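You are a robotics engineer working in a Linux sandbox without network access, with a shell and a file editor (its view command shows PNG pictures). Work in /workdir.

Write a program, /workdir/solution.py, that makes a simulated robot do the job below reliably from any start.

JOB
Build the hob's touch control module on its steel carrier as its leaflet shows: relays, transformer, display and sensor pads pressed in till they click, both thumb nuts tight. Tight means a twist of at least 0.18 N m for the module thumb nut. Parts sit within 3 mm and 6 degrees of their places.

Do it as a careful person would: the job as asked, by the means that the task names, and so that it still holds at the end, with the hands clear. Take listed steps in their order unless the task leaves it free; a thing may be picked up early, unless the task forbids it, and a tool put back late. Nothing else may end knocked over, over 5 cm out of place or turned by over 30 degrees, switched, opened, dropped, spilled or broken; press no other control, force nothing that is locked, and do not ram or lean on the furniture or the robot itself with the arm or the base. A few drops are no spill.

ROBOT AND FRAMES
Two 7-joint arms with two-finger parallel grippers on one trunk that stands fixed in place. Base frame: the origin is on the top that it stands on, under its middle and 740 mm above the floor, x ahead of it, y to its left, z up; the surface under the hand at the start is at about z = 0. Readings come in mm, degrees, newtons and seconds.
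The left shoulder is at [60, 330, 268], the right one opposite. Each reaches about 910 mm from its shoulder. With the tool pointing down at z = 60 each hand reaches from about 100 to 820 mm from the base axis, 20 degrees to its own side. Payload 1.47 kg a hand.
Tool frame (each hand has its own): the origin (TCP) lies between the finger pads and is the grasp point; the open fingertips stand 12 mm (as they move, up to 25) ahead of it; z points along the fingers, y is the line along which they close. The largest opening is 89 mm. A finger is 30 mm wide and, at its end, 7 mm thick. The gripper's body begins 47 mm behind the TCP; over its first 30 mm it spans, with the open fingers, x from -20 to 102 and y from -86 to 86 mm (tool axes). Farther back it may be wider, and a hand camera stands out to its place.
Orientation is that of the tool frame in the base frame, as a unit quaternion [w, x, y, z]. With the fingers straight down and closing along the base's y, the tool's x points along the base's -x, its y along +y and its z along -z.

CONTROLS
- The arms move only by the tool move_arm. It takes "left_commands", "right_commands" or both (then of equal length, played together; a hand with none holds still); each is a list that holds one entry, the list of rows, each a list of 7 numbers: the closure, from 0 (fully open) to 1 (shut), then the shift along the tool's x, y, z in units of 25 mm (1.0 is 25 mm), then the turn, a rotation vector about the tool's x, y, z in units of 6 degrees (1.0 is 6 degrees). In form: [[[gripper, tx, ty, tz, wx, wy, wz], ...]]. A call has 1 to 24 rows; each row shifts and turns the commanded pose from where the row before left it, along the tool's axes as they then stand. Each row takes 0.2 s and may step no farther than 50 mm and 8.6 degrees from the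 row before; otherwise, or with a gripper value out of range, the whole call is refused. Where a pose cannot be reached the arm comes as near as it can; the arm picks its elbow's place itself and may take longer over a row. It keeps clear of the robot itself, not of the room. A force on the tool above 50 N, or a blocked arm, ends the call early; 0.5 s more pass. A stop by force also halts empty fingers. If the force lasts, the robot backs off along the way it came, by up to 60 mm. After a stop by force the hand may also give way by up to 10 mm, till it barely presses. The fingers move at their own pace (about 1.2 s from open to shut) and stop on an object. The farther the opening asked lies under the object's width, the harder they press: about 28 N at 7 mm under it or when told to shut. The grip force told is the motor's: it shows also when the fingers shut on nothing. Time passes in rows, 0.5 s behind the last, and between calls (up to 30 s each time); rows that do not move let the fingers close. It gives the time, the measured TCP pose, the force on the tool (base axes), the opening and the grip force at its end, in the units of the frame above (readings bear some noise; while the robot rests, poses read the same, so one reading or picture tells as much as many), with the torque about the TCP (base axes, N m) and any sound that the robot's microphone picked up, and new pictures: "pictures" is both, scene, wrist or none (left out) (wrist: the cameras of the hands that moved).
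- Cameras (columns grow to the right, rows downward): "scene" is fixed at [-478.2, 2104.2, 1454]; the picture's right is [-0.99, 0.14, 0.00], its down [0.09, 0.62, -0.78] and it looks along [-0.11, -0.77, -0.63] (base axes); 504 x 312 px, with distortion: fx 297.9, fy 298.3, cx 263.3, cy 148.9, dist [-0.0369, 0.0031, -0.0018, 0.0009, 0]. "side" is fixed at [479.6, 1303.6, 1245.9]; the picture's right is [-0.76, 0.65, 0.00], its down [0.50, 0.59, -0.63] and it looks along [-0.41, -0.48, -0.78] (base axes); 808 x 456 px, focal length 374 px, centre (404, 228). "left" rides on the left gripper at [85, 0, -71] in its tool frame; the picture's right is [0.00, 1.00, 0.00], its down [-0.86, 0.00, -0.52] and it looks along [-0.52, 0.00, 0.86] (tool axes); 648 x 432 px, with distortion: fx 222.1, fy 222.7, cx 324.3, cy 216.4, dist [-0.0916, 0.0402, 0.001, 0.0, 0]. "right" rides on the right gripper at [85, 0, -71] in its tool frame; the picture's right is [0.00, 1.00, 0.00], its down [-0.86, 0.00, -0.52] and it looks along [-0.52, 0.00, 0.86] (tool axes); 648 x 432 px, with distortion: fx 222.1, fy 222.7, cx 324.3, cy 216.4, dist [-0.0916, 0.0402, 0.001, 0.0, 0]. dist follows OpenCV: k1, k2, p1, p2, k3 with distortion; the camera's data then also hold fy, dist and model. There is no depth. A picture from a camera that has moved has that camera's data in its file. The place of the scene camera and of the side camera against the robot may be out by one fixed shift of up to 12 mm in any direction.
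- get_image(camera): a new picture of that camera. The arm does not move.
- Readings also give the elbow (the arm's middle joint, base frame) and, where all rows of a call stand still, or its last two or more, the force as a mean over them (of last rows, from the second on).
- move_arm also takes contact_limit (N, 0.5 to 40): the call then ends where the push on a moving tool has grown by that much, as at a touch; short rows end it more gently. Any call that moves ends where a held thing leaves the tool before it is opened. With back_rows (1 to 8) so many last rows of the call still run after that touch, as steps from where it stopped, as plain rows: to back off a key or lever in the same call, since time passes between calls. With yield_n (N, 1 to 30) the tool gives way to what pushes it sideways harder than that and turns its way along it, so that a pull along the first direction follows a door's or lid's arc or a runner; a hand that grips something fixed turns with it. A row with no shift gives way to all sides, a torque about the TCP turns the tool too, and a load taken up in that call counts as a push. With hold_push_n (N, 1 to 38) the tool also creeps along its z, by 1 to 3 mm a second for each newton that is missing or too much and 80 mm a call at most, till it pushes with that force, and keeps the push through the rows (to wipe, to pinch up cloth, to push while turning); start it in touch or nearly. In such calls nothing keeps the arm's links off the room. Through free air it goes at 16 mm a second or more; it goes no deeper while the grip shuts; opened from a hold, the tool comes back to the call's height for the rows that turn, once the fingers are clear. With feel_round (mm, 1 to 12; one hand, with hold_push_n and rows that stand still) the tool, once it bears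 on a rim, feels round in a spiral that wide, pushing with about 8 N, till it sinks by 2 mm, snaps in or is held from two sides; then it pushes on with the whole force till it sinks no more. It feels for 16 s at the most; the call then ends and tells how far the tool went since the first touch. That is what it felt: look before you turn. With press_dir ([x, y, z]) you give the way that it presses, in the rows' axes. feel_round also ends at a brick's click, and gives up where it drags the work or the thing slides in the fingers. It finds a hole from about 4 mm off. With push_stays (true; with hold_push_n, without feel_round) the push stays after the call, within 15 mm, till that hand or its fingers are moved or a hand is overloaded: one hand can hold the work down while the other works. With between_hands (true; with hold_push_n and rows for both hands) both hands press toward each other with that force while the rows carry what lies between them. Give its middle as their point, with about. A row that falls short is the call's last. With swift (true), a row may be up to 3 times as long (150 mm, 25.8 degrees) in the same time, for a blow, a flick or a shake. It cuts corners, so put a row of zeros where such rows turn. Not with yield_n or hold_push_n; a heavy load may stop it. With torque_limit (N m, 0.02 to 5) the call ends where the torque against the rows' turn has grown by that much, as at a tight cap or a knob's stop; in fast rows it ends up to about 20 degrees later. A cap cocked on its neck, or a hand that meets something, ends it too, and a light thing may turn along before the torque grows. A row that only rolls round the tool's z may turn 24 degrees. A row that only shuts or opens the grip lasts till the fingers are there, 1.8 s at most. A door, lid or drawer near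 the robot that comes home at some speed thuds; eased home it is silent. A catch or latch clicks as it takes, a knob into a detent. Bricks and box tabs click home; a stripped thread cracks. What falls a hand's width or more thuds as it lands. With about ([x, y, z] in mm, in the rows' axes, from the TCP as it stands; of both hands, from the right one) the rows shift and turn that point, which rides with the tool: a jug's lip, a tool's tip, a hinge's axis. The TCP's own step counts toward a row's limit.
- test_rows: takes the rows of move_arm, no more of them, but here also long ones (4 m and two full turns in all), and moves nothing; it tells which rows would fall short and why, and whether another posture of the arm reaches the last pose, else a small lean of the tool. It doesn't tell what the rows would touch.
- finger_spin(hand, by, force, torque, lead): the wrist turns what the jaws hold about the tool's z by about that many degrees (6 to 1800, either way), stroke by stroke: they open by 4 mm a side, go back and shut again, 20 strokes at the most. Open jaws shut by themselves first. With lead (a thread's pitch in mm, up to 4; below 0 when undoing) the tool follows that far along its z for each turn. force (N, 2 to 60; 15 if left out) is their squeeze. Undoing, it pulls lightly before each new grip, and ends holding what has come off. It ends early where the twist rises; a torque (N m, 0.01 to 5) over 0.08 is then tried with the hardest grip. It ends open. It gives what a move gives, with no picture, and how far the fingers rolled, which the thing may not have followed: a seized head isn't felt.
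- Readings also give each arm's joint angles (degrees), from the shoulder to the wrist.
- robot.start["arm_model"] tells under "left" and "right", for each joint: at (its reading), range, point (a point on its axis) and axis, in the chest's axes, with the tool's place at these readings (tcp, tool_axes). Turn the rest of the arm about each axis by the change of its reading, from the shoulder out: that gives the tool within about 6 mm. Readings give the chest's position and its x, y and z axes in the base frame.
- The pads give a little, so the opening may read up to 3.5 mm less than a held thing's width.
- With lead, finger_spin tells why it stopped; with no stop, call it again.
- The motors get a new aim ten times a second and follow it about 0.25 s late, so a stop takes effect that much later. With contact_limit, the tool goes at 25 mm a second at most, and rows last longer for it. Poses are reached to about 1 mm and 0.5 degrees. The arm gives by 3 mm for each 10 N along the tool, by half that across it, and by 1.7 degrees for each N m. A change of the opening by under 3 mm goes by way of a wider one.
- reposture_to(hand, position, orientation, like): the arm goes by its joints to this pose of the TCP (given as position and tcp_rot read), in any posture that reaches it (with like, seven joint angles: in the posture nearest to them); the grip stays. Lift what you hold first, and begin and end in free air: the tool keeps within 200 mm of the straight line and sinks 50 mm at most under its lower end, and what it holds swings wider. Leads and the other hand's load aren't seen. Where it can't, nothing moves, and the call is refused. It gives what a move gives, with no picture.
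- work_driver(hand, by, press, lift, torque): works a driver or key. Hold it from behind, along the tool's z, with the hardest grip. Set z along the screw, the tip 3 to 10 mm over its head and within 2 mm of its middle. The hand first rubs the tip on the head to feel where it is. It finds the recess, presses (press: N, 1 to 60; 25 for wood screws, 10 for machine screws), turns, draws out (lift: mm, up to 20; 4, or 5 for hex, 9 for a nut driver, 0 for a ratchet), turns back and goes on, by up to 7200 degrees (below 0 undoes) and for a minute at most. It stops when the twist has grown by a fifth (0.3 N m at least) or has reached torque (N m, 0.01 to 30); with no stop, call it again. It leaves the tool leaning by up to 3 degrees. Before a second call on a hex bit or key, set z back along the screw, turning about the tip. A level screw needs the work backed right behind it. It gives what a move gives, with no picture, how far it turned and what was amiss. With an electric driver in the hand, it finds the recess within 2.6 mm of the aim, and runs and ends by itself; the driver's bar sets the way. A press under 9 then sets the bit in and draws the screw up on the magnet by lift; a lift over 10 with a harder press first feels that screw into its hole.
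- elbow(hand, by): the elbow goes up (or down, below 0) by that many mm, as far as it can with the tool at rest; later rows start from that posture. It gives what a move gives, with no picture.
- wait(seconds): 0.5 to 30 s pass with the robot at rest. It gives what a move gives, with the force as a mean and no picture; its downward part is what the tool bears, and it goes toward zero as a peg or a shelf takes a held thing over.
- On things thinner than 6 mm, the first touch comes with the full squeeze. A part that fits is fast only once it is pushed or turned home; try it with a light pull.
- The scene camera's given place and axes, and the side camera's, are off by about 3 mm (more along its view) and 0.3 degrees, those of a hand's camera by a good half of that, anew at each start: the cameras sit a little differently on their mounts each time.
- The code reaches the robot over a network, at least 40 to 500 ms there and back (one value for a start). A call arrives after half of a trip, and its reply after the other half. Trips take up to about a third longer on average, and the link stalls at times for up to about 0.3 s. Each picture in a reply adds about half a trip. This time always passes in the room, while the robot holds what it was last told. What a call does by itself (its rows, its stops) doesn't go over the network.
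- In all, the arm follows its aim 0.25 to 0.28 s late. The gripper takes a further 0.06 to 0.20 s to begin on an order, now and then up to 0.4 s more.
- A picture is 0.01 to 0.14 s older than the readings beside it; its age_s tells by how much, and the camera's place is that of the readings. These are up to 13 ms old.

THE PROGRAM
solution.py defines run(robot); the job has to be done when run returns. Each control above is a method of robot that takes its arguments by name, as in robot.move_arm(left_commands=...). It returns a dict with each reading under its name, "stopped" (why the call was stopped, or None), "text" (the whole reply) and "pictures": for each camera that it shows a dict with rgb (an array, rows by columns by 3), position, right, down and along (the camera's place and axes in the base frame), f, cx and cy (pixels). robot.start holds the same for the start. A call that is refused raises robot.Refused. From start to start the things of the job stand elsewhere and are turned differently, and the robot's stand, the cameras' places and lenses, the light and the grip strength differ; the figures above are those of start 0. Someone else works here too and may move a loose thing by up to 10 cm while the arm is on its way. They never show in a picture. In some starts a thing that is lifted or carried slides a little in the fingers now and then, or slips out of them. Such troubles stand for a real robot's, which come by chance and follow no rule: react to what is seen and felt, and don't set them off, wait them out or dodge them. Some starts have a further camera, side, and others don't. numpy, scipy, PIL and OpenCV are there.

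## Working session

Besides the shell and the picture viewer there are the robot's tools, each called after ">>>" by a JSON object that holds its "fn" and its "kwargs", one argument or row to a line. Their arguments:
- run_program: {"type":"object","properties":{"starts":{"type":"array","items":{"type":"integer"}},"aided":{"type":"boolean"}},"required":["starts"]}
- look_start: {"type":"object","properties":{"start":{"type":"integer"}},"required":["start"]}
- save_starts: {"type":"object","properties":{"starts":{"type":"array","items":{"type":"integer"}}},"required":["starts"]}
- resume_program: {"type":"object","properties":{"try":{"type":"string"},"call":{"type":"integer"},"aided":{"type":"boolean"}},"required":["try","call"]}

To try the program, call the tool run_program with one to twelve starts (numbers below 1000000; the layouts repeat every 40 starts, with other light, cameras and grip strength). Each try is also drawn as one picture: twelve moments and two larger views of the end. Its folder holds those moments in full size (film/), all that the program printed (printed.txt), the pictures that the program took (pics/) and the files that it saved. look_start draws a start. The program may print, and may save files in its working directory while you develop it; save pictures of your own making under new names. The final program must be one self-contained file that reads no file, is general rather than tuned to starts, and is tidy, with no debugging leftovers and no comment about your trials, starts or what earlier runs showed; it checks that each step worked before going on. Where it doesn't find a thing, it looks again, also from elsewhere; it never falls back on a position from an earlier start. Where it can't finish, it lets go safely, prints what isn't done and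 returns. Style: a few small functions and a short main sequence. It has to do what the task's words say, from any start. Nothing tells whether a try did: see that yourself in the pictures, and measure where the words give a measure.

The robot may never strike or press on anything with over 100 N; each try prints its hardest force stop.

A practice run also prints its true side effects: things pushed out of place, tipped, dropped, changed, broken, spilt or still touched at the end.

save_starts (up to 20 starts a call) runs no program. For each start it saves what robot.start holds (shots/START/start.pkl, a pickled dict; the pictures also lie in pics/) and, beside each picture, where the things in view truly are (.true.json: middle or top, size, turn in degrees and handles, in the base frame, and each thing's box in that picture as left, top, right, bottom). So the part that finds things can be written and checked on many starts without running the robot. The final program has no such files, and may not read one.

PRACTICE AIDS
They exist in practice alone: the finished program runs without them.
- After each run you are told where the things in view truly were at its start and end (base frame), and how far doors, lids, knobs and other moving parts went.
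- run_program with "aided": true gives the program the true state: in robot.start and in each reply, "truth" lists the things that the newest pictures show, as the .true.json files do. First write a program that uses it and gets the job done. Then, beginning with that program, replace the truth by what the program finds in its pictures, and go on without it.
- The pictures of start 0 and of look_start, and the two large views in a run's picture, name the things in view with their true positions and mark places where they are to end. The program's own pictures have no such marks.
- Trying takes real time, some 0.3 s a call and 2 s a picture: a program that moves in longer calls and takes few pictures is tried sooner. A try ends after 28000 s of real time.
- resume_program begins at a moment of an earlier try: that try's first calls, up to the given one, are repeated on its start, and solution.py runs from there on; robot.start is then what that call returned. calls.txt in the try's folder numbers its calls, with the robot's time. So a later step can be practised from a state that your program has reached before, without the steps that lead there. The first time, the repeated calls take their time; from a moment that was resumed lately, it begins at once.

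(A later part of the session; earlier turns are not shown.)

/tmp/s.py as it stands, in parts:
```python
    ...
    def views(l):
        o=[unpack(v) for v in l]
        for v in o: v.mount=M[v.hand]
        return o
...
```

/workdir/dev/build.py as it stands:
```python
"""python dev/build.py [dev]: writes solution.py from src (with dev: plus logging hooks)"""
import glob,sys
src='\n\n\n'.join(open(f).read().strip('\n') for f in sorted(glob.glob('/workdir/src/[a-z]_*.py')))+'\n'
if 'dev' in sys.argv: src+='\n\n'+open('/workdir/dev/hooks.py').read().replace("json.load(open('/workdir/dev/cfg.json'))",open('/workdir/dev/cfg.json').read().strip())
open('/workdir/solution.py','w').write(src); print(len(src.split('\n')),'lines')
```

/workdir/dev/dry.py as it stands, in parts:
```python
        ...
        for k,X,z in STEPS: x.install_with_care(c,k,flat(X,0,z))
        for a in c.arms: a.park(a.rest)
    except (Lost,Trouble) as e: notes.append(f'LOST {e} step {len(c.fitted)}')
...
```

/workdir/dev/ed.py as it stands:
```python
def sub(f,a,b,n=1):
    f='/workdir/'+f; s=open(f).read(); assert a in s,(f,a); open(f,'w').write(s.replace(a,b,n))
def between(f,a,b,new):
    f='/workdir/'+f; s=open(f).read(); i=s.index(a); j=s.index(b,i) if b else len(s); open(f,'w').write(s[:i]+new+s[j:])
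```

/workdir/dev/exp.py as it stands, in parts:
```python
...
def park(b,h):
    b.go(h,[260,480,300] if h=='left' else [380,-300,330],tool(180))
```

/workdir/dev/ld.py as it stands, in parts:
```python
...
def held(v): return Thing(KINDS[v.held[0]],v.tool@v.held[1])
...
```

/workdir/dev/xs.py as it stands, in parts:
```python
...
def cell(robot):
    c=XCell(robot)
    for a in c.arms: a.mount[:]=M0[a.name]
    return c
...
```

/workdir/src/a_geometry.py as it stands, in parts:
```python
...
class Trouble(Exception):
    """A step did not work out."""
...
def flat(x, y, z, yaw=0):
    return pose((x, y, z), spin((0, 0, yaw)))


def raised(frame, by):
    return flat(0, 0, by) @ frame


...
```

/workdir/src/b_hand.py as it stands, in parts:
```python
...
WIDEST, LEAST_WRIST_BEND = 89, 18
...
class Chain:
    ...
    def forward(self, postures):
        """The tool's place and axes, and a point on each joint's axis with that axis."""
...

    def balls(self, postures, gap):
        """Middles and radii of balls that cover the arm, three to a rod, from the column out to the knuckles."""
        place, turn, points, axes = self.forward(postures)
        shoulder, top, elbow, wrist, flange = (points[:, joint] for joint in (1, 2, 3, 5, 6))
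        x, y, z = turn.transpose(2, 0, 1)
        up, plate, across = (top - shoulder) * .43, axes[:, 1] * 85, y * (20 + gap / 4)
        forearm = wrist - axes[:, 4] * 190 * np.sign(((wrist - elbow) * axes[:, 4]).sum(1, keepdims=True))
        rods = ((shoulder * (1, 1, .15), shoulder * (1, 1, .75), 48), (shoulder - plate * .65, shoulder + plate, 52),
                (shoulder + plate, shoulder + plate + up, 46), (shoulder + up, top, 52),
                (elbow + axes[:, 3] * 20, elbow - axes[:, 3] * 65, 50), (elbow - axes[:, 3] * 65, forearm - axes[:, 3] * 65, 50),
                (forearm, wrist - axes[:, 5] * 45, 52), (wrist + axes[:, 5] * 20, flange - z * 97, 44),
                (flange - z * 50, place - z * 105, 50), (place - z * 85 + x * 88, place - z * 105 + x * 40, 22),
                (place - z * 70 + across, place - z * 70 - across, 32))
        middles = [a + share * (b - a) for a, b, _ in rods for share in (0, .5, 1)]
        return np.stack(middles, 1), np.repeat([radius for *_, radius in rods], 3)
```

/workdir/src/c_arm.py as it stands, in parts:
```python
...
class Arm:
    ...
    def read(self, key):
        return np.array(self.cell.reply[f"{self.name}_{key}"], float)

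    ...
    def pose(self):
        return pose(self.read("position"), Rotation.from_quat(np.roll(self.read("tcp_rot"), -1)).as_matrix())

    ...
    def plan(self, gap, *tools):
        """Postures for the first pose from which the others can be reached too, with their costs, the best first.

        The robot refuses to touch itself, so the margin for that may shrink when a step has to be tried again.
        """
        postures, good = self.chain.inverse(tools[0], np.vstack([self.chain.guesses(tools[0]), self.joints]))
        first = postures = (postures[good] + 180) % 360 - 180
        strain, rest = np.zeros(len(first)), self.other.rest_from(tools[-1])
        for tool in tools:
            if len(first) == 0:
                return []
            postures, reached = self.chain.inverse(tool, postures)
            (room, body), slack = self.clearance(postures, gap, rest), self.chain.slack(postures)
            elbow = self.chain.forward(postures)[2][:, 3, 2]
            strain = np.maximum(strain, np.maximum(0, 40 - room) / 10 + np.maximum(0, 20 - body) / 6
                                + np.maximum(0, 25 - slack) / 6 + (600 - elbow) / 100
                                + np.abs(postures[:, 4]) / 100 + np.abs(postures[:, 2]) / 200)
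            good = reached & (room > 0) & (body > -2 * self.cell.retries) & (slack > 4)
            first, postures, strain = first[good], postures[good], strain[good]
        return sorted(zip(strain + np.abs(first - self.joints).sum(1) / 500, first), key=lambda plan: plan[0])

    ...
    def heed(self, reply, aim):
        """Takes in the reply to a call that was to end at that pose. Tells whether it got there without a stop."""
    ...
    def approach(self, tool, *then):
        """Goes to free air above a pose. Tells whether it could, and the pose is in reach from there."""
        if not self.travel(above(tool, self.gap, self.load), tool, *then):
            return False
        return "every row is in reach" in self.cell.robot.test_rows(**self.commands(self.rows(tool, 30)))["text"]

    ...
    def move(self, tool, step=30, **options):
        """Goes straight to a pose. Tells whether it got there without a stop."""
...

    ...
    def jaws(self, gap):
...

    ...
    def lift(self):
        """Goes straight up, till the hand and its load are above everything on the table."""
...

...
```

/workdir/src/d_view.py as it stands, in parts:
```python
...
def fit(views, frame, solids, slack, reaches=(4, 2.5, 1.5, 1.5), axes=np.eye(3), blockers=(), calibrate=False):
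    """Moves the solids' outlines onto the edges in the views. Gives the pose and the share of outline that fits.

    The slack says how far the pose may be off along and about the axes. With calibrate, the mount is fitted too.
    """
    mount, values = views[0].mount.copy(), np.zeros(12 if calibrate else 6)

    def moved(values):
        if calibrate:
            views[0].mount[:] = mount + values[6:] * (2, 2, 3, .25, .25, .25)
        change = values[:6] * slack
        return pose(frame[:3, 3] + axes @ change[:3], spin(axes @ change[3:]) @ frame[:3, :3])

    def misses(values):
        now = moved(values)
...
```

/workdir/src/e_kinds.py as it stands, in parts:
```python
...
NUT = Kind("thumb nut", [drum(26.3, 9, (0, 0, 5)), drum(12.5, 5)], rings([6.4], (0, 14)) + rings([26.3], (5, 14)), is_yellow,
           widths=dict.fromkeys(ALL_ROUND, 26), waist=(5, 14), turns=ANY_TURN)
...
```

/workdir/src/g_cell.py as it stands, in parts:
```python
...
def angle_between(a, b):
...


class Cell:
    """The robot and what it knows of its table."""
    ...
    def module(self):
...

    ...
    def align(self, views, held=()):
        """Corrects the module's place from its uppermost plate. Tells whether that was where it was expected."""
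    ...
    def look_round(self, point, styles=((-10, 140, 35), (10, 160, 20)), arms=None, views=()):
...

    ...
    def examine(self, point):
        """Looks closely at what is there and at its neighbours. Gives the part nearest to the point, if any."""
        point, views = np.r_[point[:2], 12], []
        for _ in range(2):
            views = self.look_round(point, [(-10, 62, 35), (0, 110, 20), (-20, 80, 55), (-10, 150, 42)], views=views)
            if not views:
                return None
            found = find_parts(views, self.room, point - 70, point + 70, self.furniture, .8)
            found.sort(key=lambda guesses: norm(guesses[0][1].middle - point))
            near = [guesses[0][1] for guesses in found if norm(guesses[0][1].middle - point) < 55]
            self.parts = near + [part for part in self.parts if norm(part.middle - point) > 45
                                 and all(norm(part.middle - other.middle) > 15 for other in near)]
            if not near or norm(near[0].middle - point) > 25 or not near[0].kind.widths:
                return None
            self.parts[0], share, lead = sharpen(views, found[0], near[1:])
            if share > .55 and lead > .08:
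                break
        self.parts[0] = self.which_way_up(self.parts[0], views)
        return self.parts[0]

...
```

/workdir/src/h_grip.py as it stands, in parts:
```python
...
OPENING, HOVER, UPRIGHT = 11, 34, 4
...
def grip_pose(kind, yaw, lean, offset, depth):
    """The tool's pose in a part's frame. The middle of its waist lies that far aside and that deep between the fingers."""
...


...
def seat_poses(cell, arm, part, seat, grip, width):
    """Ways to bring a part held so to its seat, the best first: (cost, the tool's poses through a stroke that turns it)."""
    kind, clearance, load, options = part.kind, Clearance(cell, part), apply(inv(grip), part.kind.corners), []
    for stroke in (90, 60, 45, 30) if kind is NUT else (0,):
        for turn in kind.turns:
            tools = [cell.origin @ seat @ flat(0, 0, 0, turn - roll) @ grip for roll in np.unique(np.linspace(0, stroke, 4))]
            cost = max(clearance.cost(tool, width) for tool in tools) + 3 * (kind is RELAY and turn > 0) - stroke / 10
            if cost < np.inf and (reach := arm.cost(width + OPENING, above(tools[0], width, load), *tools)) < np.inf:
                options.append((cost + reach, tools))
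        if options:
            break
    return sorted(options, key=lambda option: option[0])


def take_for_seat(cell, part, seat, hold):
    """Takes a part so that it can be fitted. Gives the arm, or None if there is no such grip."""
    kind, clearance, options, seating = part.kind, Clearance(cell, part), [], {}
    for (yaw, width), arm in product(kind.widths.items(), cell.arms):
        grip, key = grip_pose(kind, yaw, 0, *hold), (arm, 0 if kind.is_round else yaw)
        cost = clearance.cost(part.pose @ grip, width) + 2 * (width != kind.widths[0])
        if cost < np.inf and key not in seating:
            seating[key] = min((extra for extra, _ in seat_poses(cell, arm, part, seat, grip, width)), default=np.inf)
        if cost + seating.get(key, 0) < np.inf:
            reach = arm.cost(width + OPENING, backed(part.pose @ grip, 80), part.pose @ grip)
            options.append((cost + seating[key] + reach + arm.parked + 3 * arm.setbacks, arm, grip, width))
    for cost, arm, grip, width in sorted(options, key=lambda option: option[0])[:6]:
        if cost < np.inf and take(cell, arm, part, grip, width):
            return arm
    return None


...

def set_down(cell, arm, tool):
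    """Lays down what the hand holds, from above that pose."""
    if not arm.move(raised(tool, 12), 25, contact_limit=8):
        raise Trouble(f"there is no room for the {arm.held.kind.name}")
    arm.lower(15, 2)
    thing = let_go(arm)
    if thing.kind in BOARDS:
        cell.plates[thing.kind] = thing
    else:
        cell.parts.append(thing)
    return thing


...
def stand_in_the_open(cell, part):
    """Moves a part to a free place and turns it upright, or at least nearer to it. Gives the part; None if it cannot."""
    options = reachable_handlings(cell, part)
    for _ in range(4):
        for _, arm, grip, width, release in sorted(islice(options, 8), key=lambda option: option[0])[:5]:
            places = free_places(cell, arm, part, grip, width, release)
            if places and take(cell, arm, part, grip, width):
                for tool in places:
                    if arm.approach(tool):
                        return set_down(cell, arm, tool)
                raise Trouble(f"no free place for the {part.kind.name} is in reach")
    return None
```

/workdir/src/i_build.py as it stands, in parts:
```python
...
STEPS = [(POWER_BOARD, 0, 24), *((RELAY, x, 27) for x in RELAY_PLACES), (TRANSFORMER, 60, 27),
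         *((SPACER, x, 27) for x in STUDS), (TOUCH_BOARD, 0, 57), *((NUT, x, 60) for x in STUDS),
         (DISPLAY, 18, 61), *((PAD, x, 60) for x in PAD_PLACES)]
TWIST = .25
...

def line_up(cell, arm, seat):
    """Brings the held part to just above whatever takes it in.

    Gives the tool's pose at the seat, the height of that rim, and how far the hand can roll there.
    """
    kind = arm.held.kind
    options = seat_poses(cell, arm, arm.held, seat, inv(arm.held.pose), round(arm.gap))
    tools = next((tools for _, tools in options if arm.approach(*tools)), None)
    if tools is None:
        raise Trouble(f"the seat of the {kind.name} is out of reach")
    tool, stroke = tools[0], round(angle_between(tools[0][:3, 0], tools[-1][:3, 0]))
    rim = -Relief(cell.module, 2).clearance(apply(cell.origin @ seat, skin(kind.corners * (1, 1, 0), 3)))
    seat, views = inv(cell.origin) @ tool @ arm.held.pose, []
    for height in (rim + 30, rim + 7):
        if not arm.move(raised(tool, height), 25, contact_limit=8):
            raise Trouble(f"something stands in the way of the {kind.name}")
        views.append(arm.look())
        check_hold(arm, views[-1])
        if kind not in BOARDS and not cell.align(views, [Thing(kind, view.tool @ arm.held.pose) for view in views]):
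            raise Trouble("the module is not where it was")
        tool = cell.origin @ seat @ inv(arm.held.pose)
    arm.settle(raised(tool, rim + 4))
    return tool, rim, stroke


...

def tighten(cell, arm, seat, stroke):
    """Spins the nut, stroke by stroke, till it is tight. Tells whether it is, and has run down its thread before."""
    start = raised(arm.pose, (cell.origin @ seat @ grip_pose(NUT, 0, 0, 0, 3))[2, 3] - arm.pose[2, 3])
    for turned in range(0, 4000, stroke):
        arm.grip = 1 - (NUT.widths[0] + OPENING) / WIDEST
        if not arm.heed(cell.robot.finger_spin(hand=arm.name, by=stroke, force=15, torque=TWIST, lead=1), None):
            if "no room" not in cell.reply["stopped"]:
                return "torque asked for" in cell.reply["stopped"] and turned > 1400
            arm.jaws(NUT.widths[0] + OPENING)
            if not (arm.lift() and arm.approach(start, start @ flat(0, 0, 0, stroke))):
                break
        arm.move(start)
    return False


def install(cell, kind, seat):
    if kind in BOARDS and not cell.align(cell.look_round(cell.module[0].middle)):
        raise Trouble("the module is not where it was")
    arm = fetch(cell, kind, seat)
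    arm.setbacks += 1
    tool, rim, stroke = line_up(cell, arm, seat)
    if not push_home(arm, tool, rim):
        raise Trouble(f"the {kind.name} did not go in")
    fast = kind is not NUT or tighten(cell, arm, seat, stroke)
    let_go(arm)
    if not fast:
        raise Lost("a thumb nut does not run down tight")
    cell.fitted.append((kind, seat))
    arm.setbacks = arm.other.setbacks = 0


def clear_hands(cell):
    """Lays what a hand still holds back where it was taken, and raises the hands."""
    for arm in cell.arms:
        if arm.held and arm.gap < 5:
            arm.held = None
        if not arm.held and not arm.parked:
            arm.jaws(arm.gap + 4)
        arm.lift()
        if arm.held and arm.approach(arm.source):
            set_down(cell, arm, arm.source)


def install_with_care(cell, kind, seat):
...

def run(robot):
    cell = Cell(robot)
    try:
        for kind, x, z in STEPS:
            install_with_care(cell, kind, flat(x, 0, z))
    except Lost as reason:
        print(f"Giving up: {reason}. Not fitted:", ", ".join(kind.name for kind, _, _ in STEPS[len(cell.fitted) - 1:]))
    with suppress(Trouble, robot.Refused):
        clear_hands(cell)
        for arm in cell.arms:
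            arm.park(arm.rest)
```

```bash
cd /workdir; grep -h " END " runs/049*/log.txt; ls -l --time-style=full-iso runs/049*/printed.txt runs/049*/state1.pk | awk '{print $7,$9}' | sort | cut -c1-8,19-; cp -r src backup/src_ctx10a; cd dev; cat > /tmp/e1.py <<'EOF'
from ed import *
sub('src/c_arm.py','''            elbow = self.chain.forward(postures)[2][:, 3, 2]
            strain = np.maximum(strain, np.maximum(0, 40 - room) / 10 + np.maximum(0, 20 - body) / 6
                                + np.maximum(0, 25 - slack) / 6 + (600 - elbow) / 100
                                + np.abs(postures[:, 4]) / 100 + np.abs(postures[:, 2]) / 200)
''','''            elbow, poise = self.chain.forward(postures)[2][:, 3, 2], self.chain.poise(postures)
            strain = np.maximum(strain, np.maximum(0, 40 - room) / 10 + np.maximum(0, 20 - body) / 6
                                + np.maximum(0, 25 - slack) / 6 + np.maximum(0, 40 - poise) / 6 + (600 - elbow) / 100
                                + np.abs(postures[:, 4]) / 100 + np.abs(postures[:, 2]) / 200)
''')
sub('src/b_hand.py','''    def balls(self''','''    @staticmethod
    def poise(postures):
        """How far the shoulder is from its dead point, near which a small move of the tool swings the elbow wide."""
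        return np.hypot(postures[:, 1], np.abs(postures[:, 2]) - 90)

    def balls(self''')
sub('src/d_view.py','''    mount, values = views[0].mount.copy(), np.zeros(12 if calibrate else 6)
''','''    if not views:
        return frame, 0.0
    mount, values = views[0].mount.copy(), np.zeros(12 if calibrate else 6)
''')
sub('src/h_grip.py','''    """Ways to bring a part held so to its seat, the best first: (cost, the tool's poses through a stroke that turns it)."""''',
'''    """Ways to bring a part held so to its seat, the best first: (cost, a stroke that turns it, the tool's poses through that)."""''')
sub('src/h_grip.py','options.append((cost + reach, tools))','options.append((cost + reach, stroke, tools))')
sub('src/h_grip.py','min((extra for extra, _ in seat_poses','min((extra for extra, *_ in seat_poses')
sub('src/i_build.py','''    options = seat_poses(cell, arm, arm.held, seat, inv(arm.held.pose), round(arm.gap))
    tools = next((tools for _, tools in options if arm.approach(*tools)), None)
    if tools is None:
        raise Trouble(f"the seat of the {kind.name} is out of reach")
    tool, stroke = tools[0], round(angle_between(tools[0][:3, 0], tools[-1][:3, 0]))
''','''    stroke, tool = approach_seat(arm, seat_poses(cell, arm, arm.held, seat, inv(arm.held.pose), round(arm.gap)))
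''')
sub('src/i_build.py','''def line_up(cell''','''def approach_seat(arm, options):
    """Goes above the seat in the first of these ways that proves open. Gives its stroke and the tool's pose."""
    for _, stroke, tools in options:
        if arm.approach(*tools):
            return stroke, tools[0]
    raise Trouble(f"the seat of the {arm.held.kind.name} is out of reach")


def line_up(cell''')
s=open('/workdir/src/i_build.py').read()
a=s.index('def tighten('); b=s.index('def install(')
s=s[:a]+'''def tighten(cell, arm, seat, stroke):
    """Spins the nut, stroke by stroke, till it is tight. Tells whether it is, and has run down its thread before.

    Where the hand is hindered in a stroke, it takes hold from another side.
    """
    grip, turned = grip_pose(NUT, 0, 0, 0, 3), 0
    start = raised(arm.pose, (cell.origin @ seat @ grip)[2, 3] - arm.pose[2, 3])
    sides = iter(seat_poses(cell, arm, arm.held, seat, grip, NUT.widths[0]) * 40)
    with suppress(Trouble, cell.robot.Refused):
        while turned < 5000:
            arm.grip = 1 - (NUT.widths[0] + OPENING) / WIDEST
            free = arm.heed(cell.robot.finger_spin(hand=arm.name, by=stroke, force=15, torque=TWIST, lead=1), None)
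            turned += max(float(cell.reply["fingers rolled"]), 10)
            if not free:
                if "torque asked for" in cell.reply["stopped"]:
                    return turned > 1400
                arm.jaws(NUT.widths[0] + OPENING)
                arm.lift()
                stroke, start = approach_seat(arm, sides)
            arm.move(start)
    return False


'''+s[b:]
open('/workdir/src/i_build.py','w').write(s)
EOF
PYTHONPATH=.:$PYTHONPATH python /tmp/e1.py; grep -n "seat_poses\|angle_between" ../src/*.py *.py; cd ..; grep -h "finger_spin" runs/04[359]*/log.txt | grep -o "stopped[^']*" | sort | uniq -c; for f in runs/049*/calls.txt; do grep -c finger_spin $f; done | xargs
```

```text
1314 2352.8  END real 3317 cpu 83
 973 1846.7  END real 2547 cpu 61
1108 2387.6  END real 3014 cpu 72
1317 2534.1  END real 3272 cpu 86
 968 1850.6  END real 2584 cpu 55
1181 2255.2  END real 3010 cpu 71
1149 2547.1  END real 3352 cpu 71
1156 2285.8  END real 3018 cpu 74
1244 2352.0  END real 3250 cpu 81
1418 2677.9  END real 3363 cpu 96
1223 2317.5  END real 3094 cpu 75
1402 2803.9  END real 3658 cpu 114
12:02:58 runs/049_start63/printed.txt
12:02:58 runs/049_start44/printed.txt
12:03:28 runs/049_start46/printed.txt
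12:03:57 runs/049_start61/printed.txt
12:07:05 runs/049_start66/state1.pk
12:07:40 runs/049_start79/state1.pk
12:07:42 runs/049_start46/state1.pk
12:07:49 runs/049_start64/state1.pk
12:07:51 runs/049_start74/state1.pk
12:07:52 runs/049_start63/state1.pk
12:07:52 runs/049_start44/state1.pk
12:08:10 runs/049_start62/state1.pk
12:08:22 runs/049_start61/state1.pk
12:08:23 runs/049_start51/printed.txt
12:08:28 runs/049_start73/state1.pk
12:11:29 runs/049_start51/state1.pk
12:13:22 runs/049_start49/state1.pk
12:24:26 runs/049_start66/printed.txt
12:42:32 runs/049_start73/printed.txt
12:45:44 runs/049_start64/printed.txt
12:45:56 runs/049_start62/printed.txt
12:49:28 runs/049_start74/printed.txt
12:54:06 runs/049_start49/printed.txt
12:57:40 runs/049_start79/printed.txt
../src/g_cell.py:11:def angle_between(a, b):
../src/g_cell.py:96:                max(angle - 130, 115 - angle) / 22 for angle in (angle_between(way, (view.eye - point)[:2]) for view in views))
../src/h_grip.py:28:def seat_poses(cell, arm, part, seat, grip, width):
../src/h_grip.py:49:            seating[key] = min((extra for extra, *_ in seat_poses(cell, arm, part, seat, grip, width)), default=np.inf)
../src/i_build.py:49:    stroke, tool = approach_seat(arm, seat_poses(cell, arm, arm.held, seat, inv(arm.held.pose), round(arm.gap)))
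../src/i_build.py:111:    sides = iter(seat_poses(cell, arm, arm.held, seat, grip, NUT.widths[0]) * 40)
     13 stopped: the arm has no room for the strokes
      1 stopped: the arm was blocked (arm near the robot
      1 stopped: the jaws are shut, and hold nothing
     51 stopped: the twist at the wrist rose to the torque asked for
      1 stopped: the wrist has no room to roll
50 50 39 50 50 51 50 50 50 50 50 50
```

```bash
cd /workdir/dev; export OMP_NUM_THREADS=1 OPENBLAS_NUM_THREADS=1; grep -h "no room to roll" ../runs/04*/log.txt | cut -c1-330; cat > /tmp/e2.py <<'EOF'
from ed import *
sub('src/i_build.py','''            free = arm.heed(cell.robot.finger_spin(hand=arm.name, by=stroke, force=15, torque=TWIST, lead=1), None)
            turned += max(float(cell.reply["fingers rolled"]), 10)
            if not free:
                if "torque asked for" in cell.reply["stopped"]:
                    return turned > 1400
''','''            arm.heed(cell.robot.finger_spin(hand=arm.name, by=stroke, force=15, torque=TWIST, lead=1), None)
            turned += float(cell.reply["fingers rolled"])
            if stop := cell.reply["stopped"]:
                if "no room" not in stop and "blocked" not in stop:
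                    return "torque asked for" in stop and turned > 1400
''')
sub('src/i_build.py','Where the hand is hindered in a stroke, it','Where the hand has no room for a stroke, it')
s=open('/workdir/src/i_build.py').read()
a=s.index('def run(')
s=s[:a]+'''def withdraw(cell):
    """Leaves the hands empty and well above the table, with a last look at the module."""
    clear_hands(cell)
    if len(cell.fitted) > 1 and not cell.align(cell.look_round(cell.module[0].middle, [(-10, 200, 40), (10, 200, 25)])):
        print("The module does not show where it was built.")


def run(robot):
    cell = Cell(robot)
    try:
        for kind, x, z in STEPS:
            install_with_care(cell, kind, flat(x, 0, z))
    except Lost as reason:
        print(f"Giving up: {reason}. Not fitted:", ", ".join(kind.name for kind, _, _ in STEPS[len(cell.fitted) - 1:]))
    with suppress(Trouble, robot.Refused):
        withdraw(cell)
'''
open('/workdir/src/i_build.py','w').write(s)
sub('dev/dry.py','for a in c.arms: a.park(a.rest)','x.withdraw(c); notes.append(str([a.pose[:3,3].round().tolist() for a in c.arms]))')
EOF
PYTHONPATH=.:$PYTHONPATH python /tmp/e2.py; (timeout 280 python dry.py 2 8 13 16 18 27 > /tmp/d1.txt 2>&1 & timeout 280 python dry.py 9 28 30 35 36 38 > /tmp/d2.txt 2>&1; wait); cat /tmp/d1.txt /tmp/d2.txt | cut -c1-600
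```

```text
 965 1922.2    . finger_spin left {'by': 90} [176.0, -267.2, 95.6] F [8.1, -1.5, 3.8] T [-0.03, -0.13, 0.04] gap 24.2 ['fingers rolled: 0.0', 'strokes: 0', 'stopped: the wrist has no room to roll']
2 38s 297 {'carry': 22, 'legs': 117, 'takeTrue': 22, 'down': 7} ('[[293.0, -145.0, 200.0], [518.0, -281.0, 723.0]]', 1)
8 29s 262 {'carry': 20, 'legs': 93, 'takeTrue': 20, 'down': 5} ('[[9.0, 976.0, 578.0], [279.0, 222.0, 200.0]]', 1)
13 25s 213 {'carry': 17, 'legs': 79, 'takeTrue': 17, 'down': 2} ('[[241.0, 107.0, 200.0], [502.0, -269.0, 737.0]]', 1)
16 42s 323 {'carry': 22, 'unlevel': 2, 'band': 6, 'legs': 119, 'takeTrue': 22, 'down': 7} ('[[339.0, -107.0, 200.0], [528.0, -284.0, 713.0]]', 1)
18 25s 203 {'carry': 17, 'legs': 82, 'takeTrue': 17, 'down': 2} ('[[66.0, 995.0, 541.0], [238.0, 174.0, 200.0]]', 1)
27 30s 261 {'carry': 19, 'unlevel': 1, 'band': 1, 'legs': 96, 'takeTrue': 19, 'down': 4} ('[[192.0, 114.0, 200.0], [497.0, -260.0, 740.0]]', 1)
9 31s 291 {'carry': 19, 'unlevel': 1, 'band': 3, 'legs': 114, 'takeTrue': 19, 'down': 4} ('[[122.0, 1001.0, 517.0], [199.0, 125.0, 200.0]]', 1)
28 33s 292 {'carry': 22, 'legs': 104, 'takeTrue': 22, 'down': 7} ('[[-45.0, 944.0, 626.0], [225.0, 180.0, 200.0]]', 1)
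30 26s 264 {'carry': 20, 'legs': 97, 'takeTrue': 20, 'down': 5} ('[[269.0, 192.0, 200.0], [518.0, -282.0, 723.0]]', 1)
35 39s 266 {'carry': 22, 'unlevel': 2, 'band': 1, 'legs': 100, 'takeTrue': 22, 'down': 7} ('[[177.0, 996.0, 510.0], [265.0, -142.0, 200.0]]', 1)
36 33s 288 {'carry': 21, 'unlevel': 1, 'band': 1, 'legs': 104, 'takeTrue': 21, 'down': 6} ('[[260.0, 163.0, 200.0], [509.0, -276.0, 731.0]]', 1)
38 23s 218 {'carry': 17, 'band': 1, 'legs': 76, 'takeTrue': 17, 'down': 2} ('[[122.0, 1001.0, 518.0], [402.0, 192.0, 200.0]]', 1)
```

```bash
cd /workdir/dev; export OMP_NUM_THREADS=1 OPENBLAS_NUM_THREADS=1; cat > /tmp/e3.py <<'EOF'
from ed import *
sub('src/h_grip.py','''def set_down(cell, arm, tool):
    """Lays down what the hand holds, from above that pose."""
    if not arm.move(raised(tool, 12), 25, contact_limit=8):
''','''def set_down(cell, arm, places):
    """Lays down what the hand holds, at the first of these poses that is in reach."""
    tool = next(filter(arm.approach, places), None)
    if tool is None or not arm.move(raised(tool, 12), 25, contact_limit=8):
''')
sub('src/h_grip.py','''                for tool in places:
                    if arm.approach(tool):
                        return set_down(cell, arm, tool)
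                raise Trouble(f"no free place for the {part.kind.name} is in reach")
''','''                return set_down(cell, arm, places)
''')
sub('src/i_build.py','''        if arm.held and arm.approach(arm.source):
            set_down(cell, arm, arm.source)
''','''        if arm.held:
            set_down(cell, arm, [arm.source])
''')
EOF
PYTHONPATH=.:$PYTHONPATH python /tmp/e3.py; python dry.py 13 | cut -c1-300; cd ..; python dev/build.py dev; python -m pyflakes solution.py 2>&1 | head -5; cp -r src backup/src_ctx10b
```

```text
13 26s 213 {'carry': 17, 'legs': 79, 'takeTrue': 17, 'down': 2} ('[[241.0, 107.0, 200.0], [502.0, -269.0, 737.0]]', 1)
1770 lines
python3.13: No module named pyflakes
```

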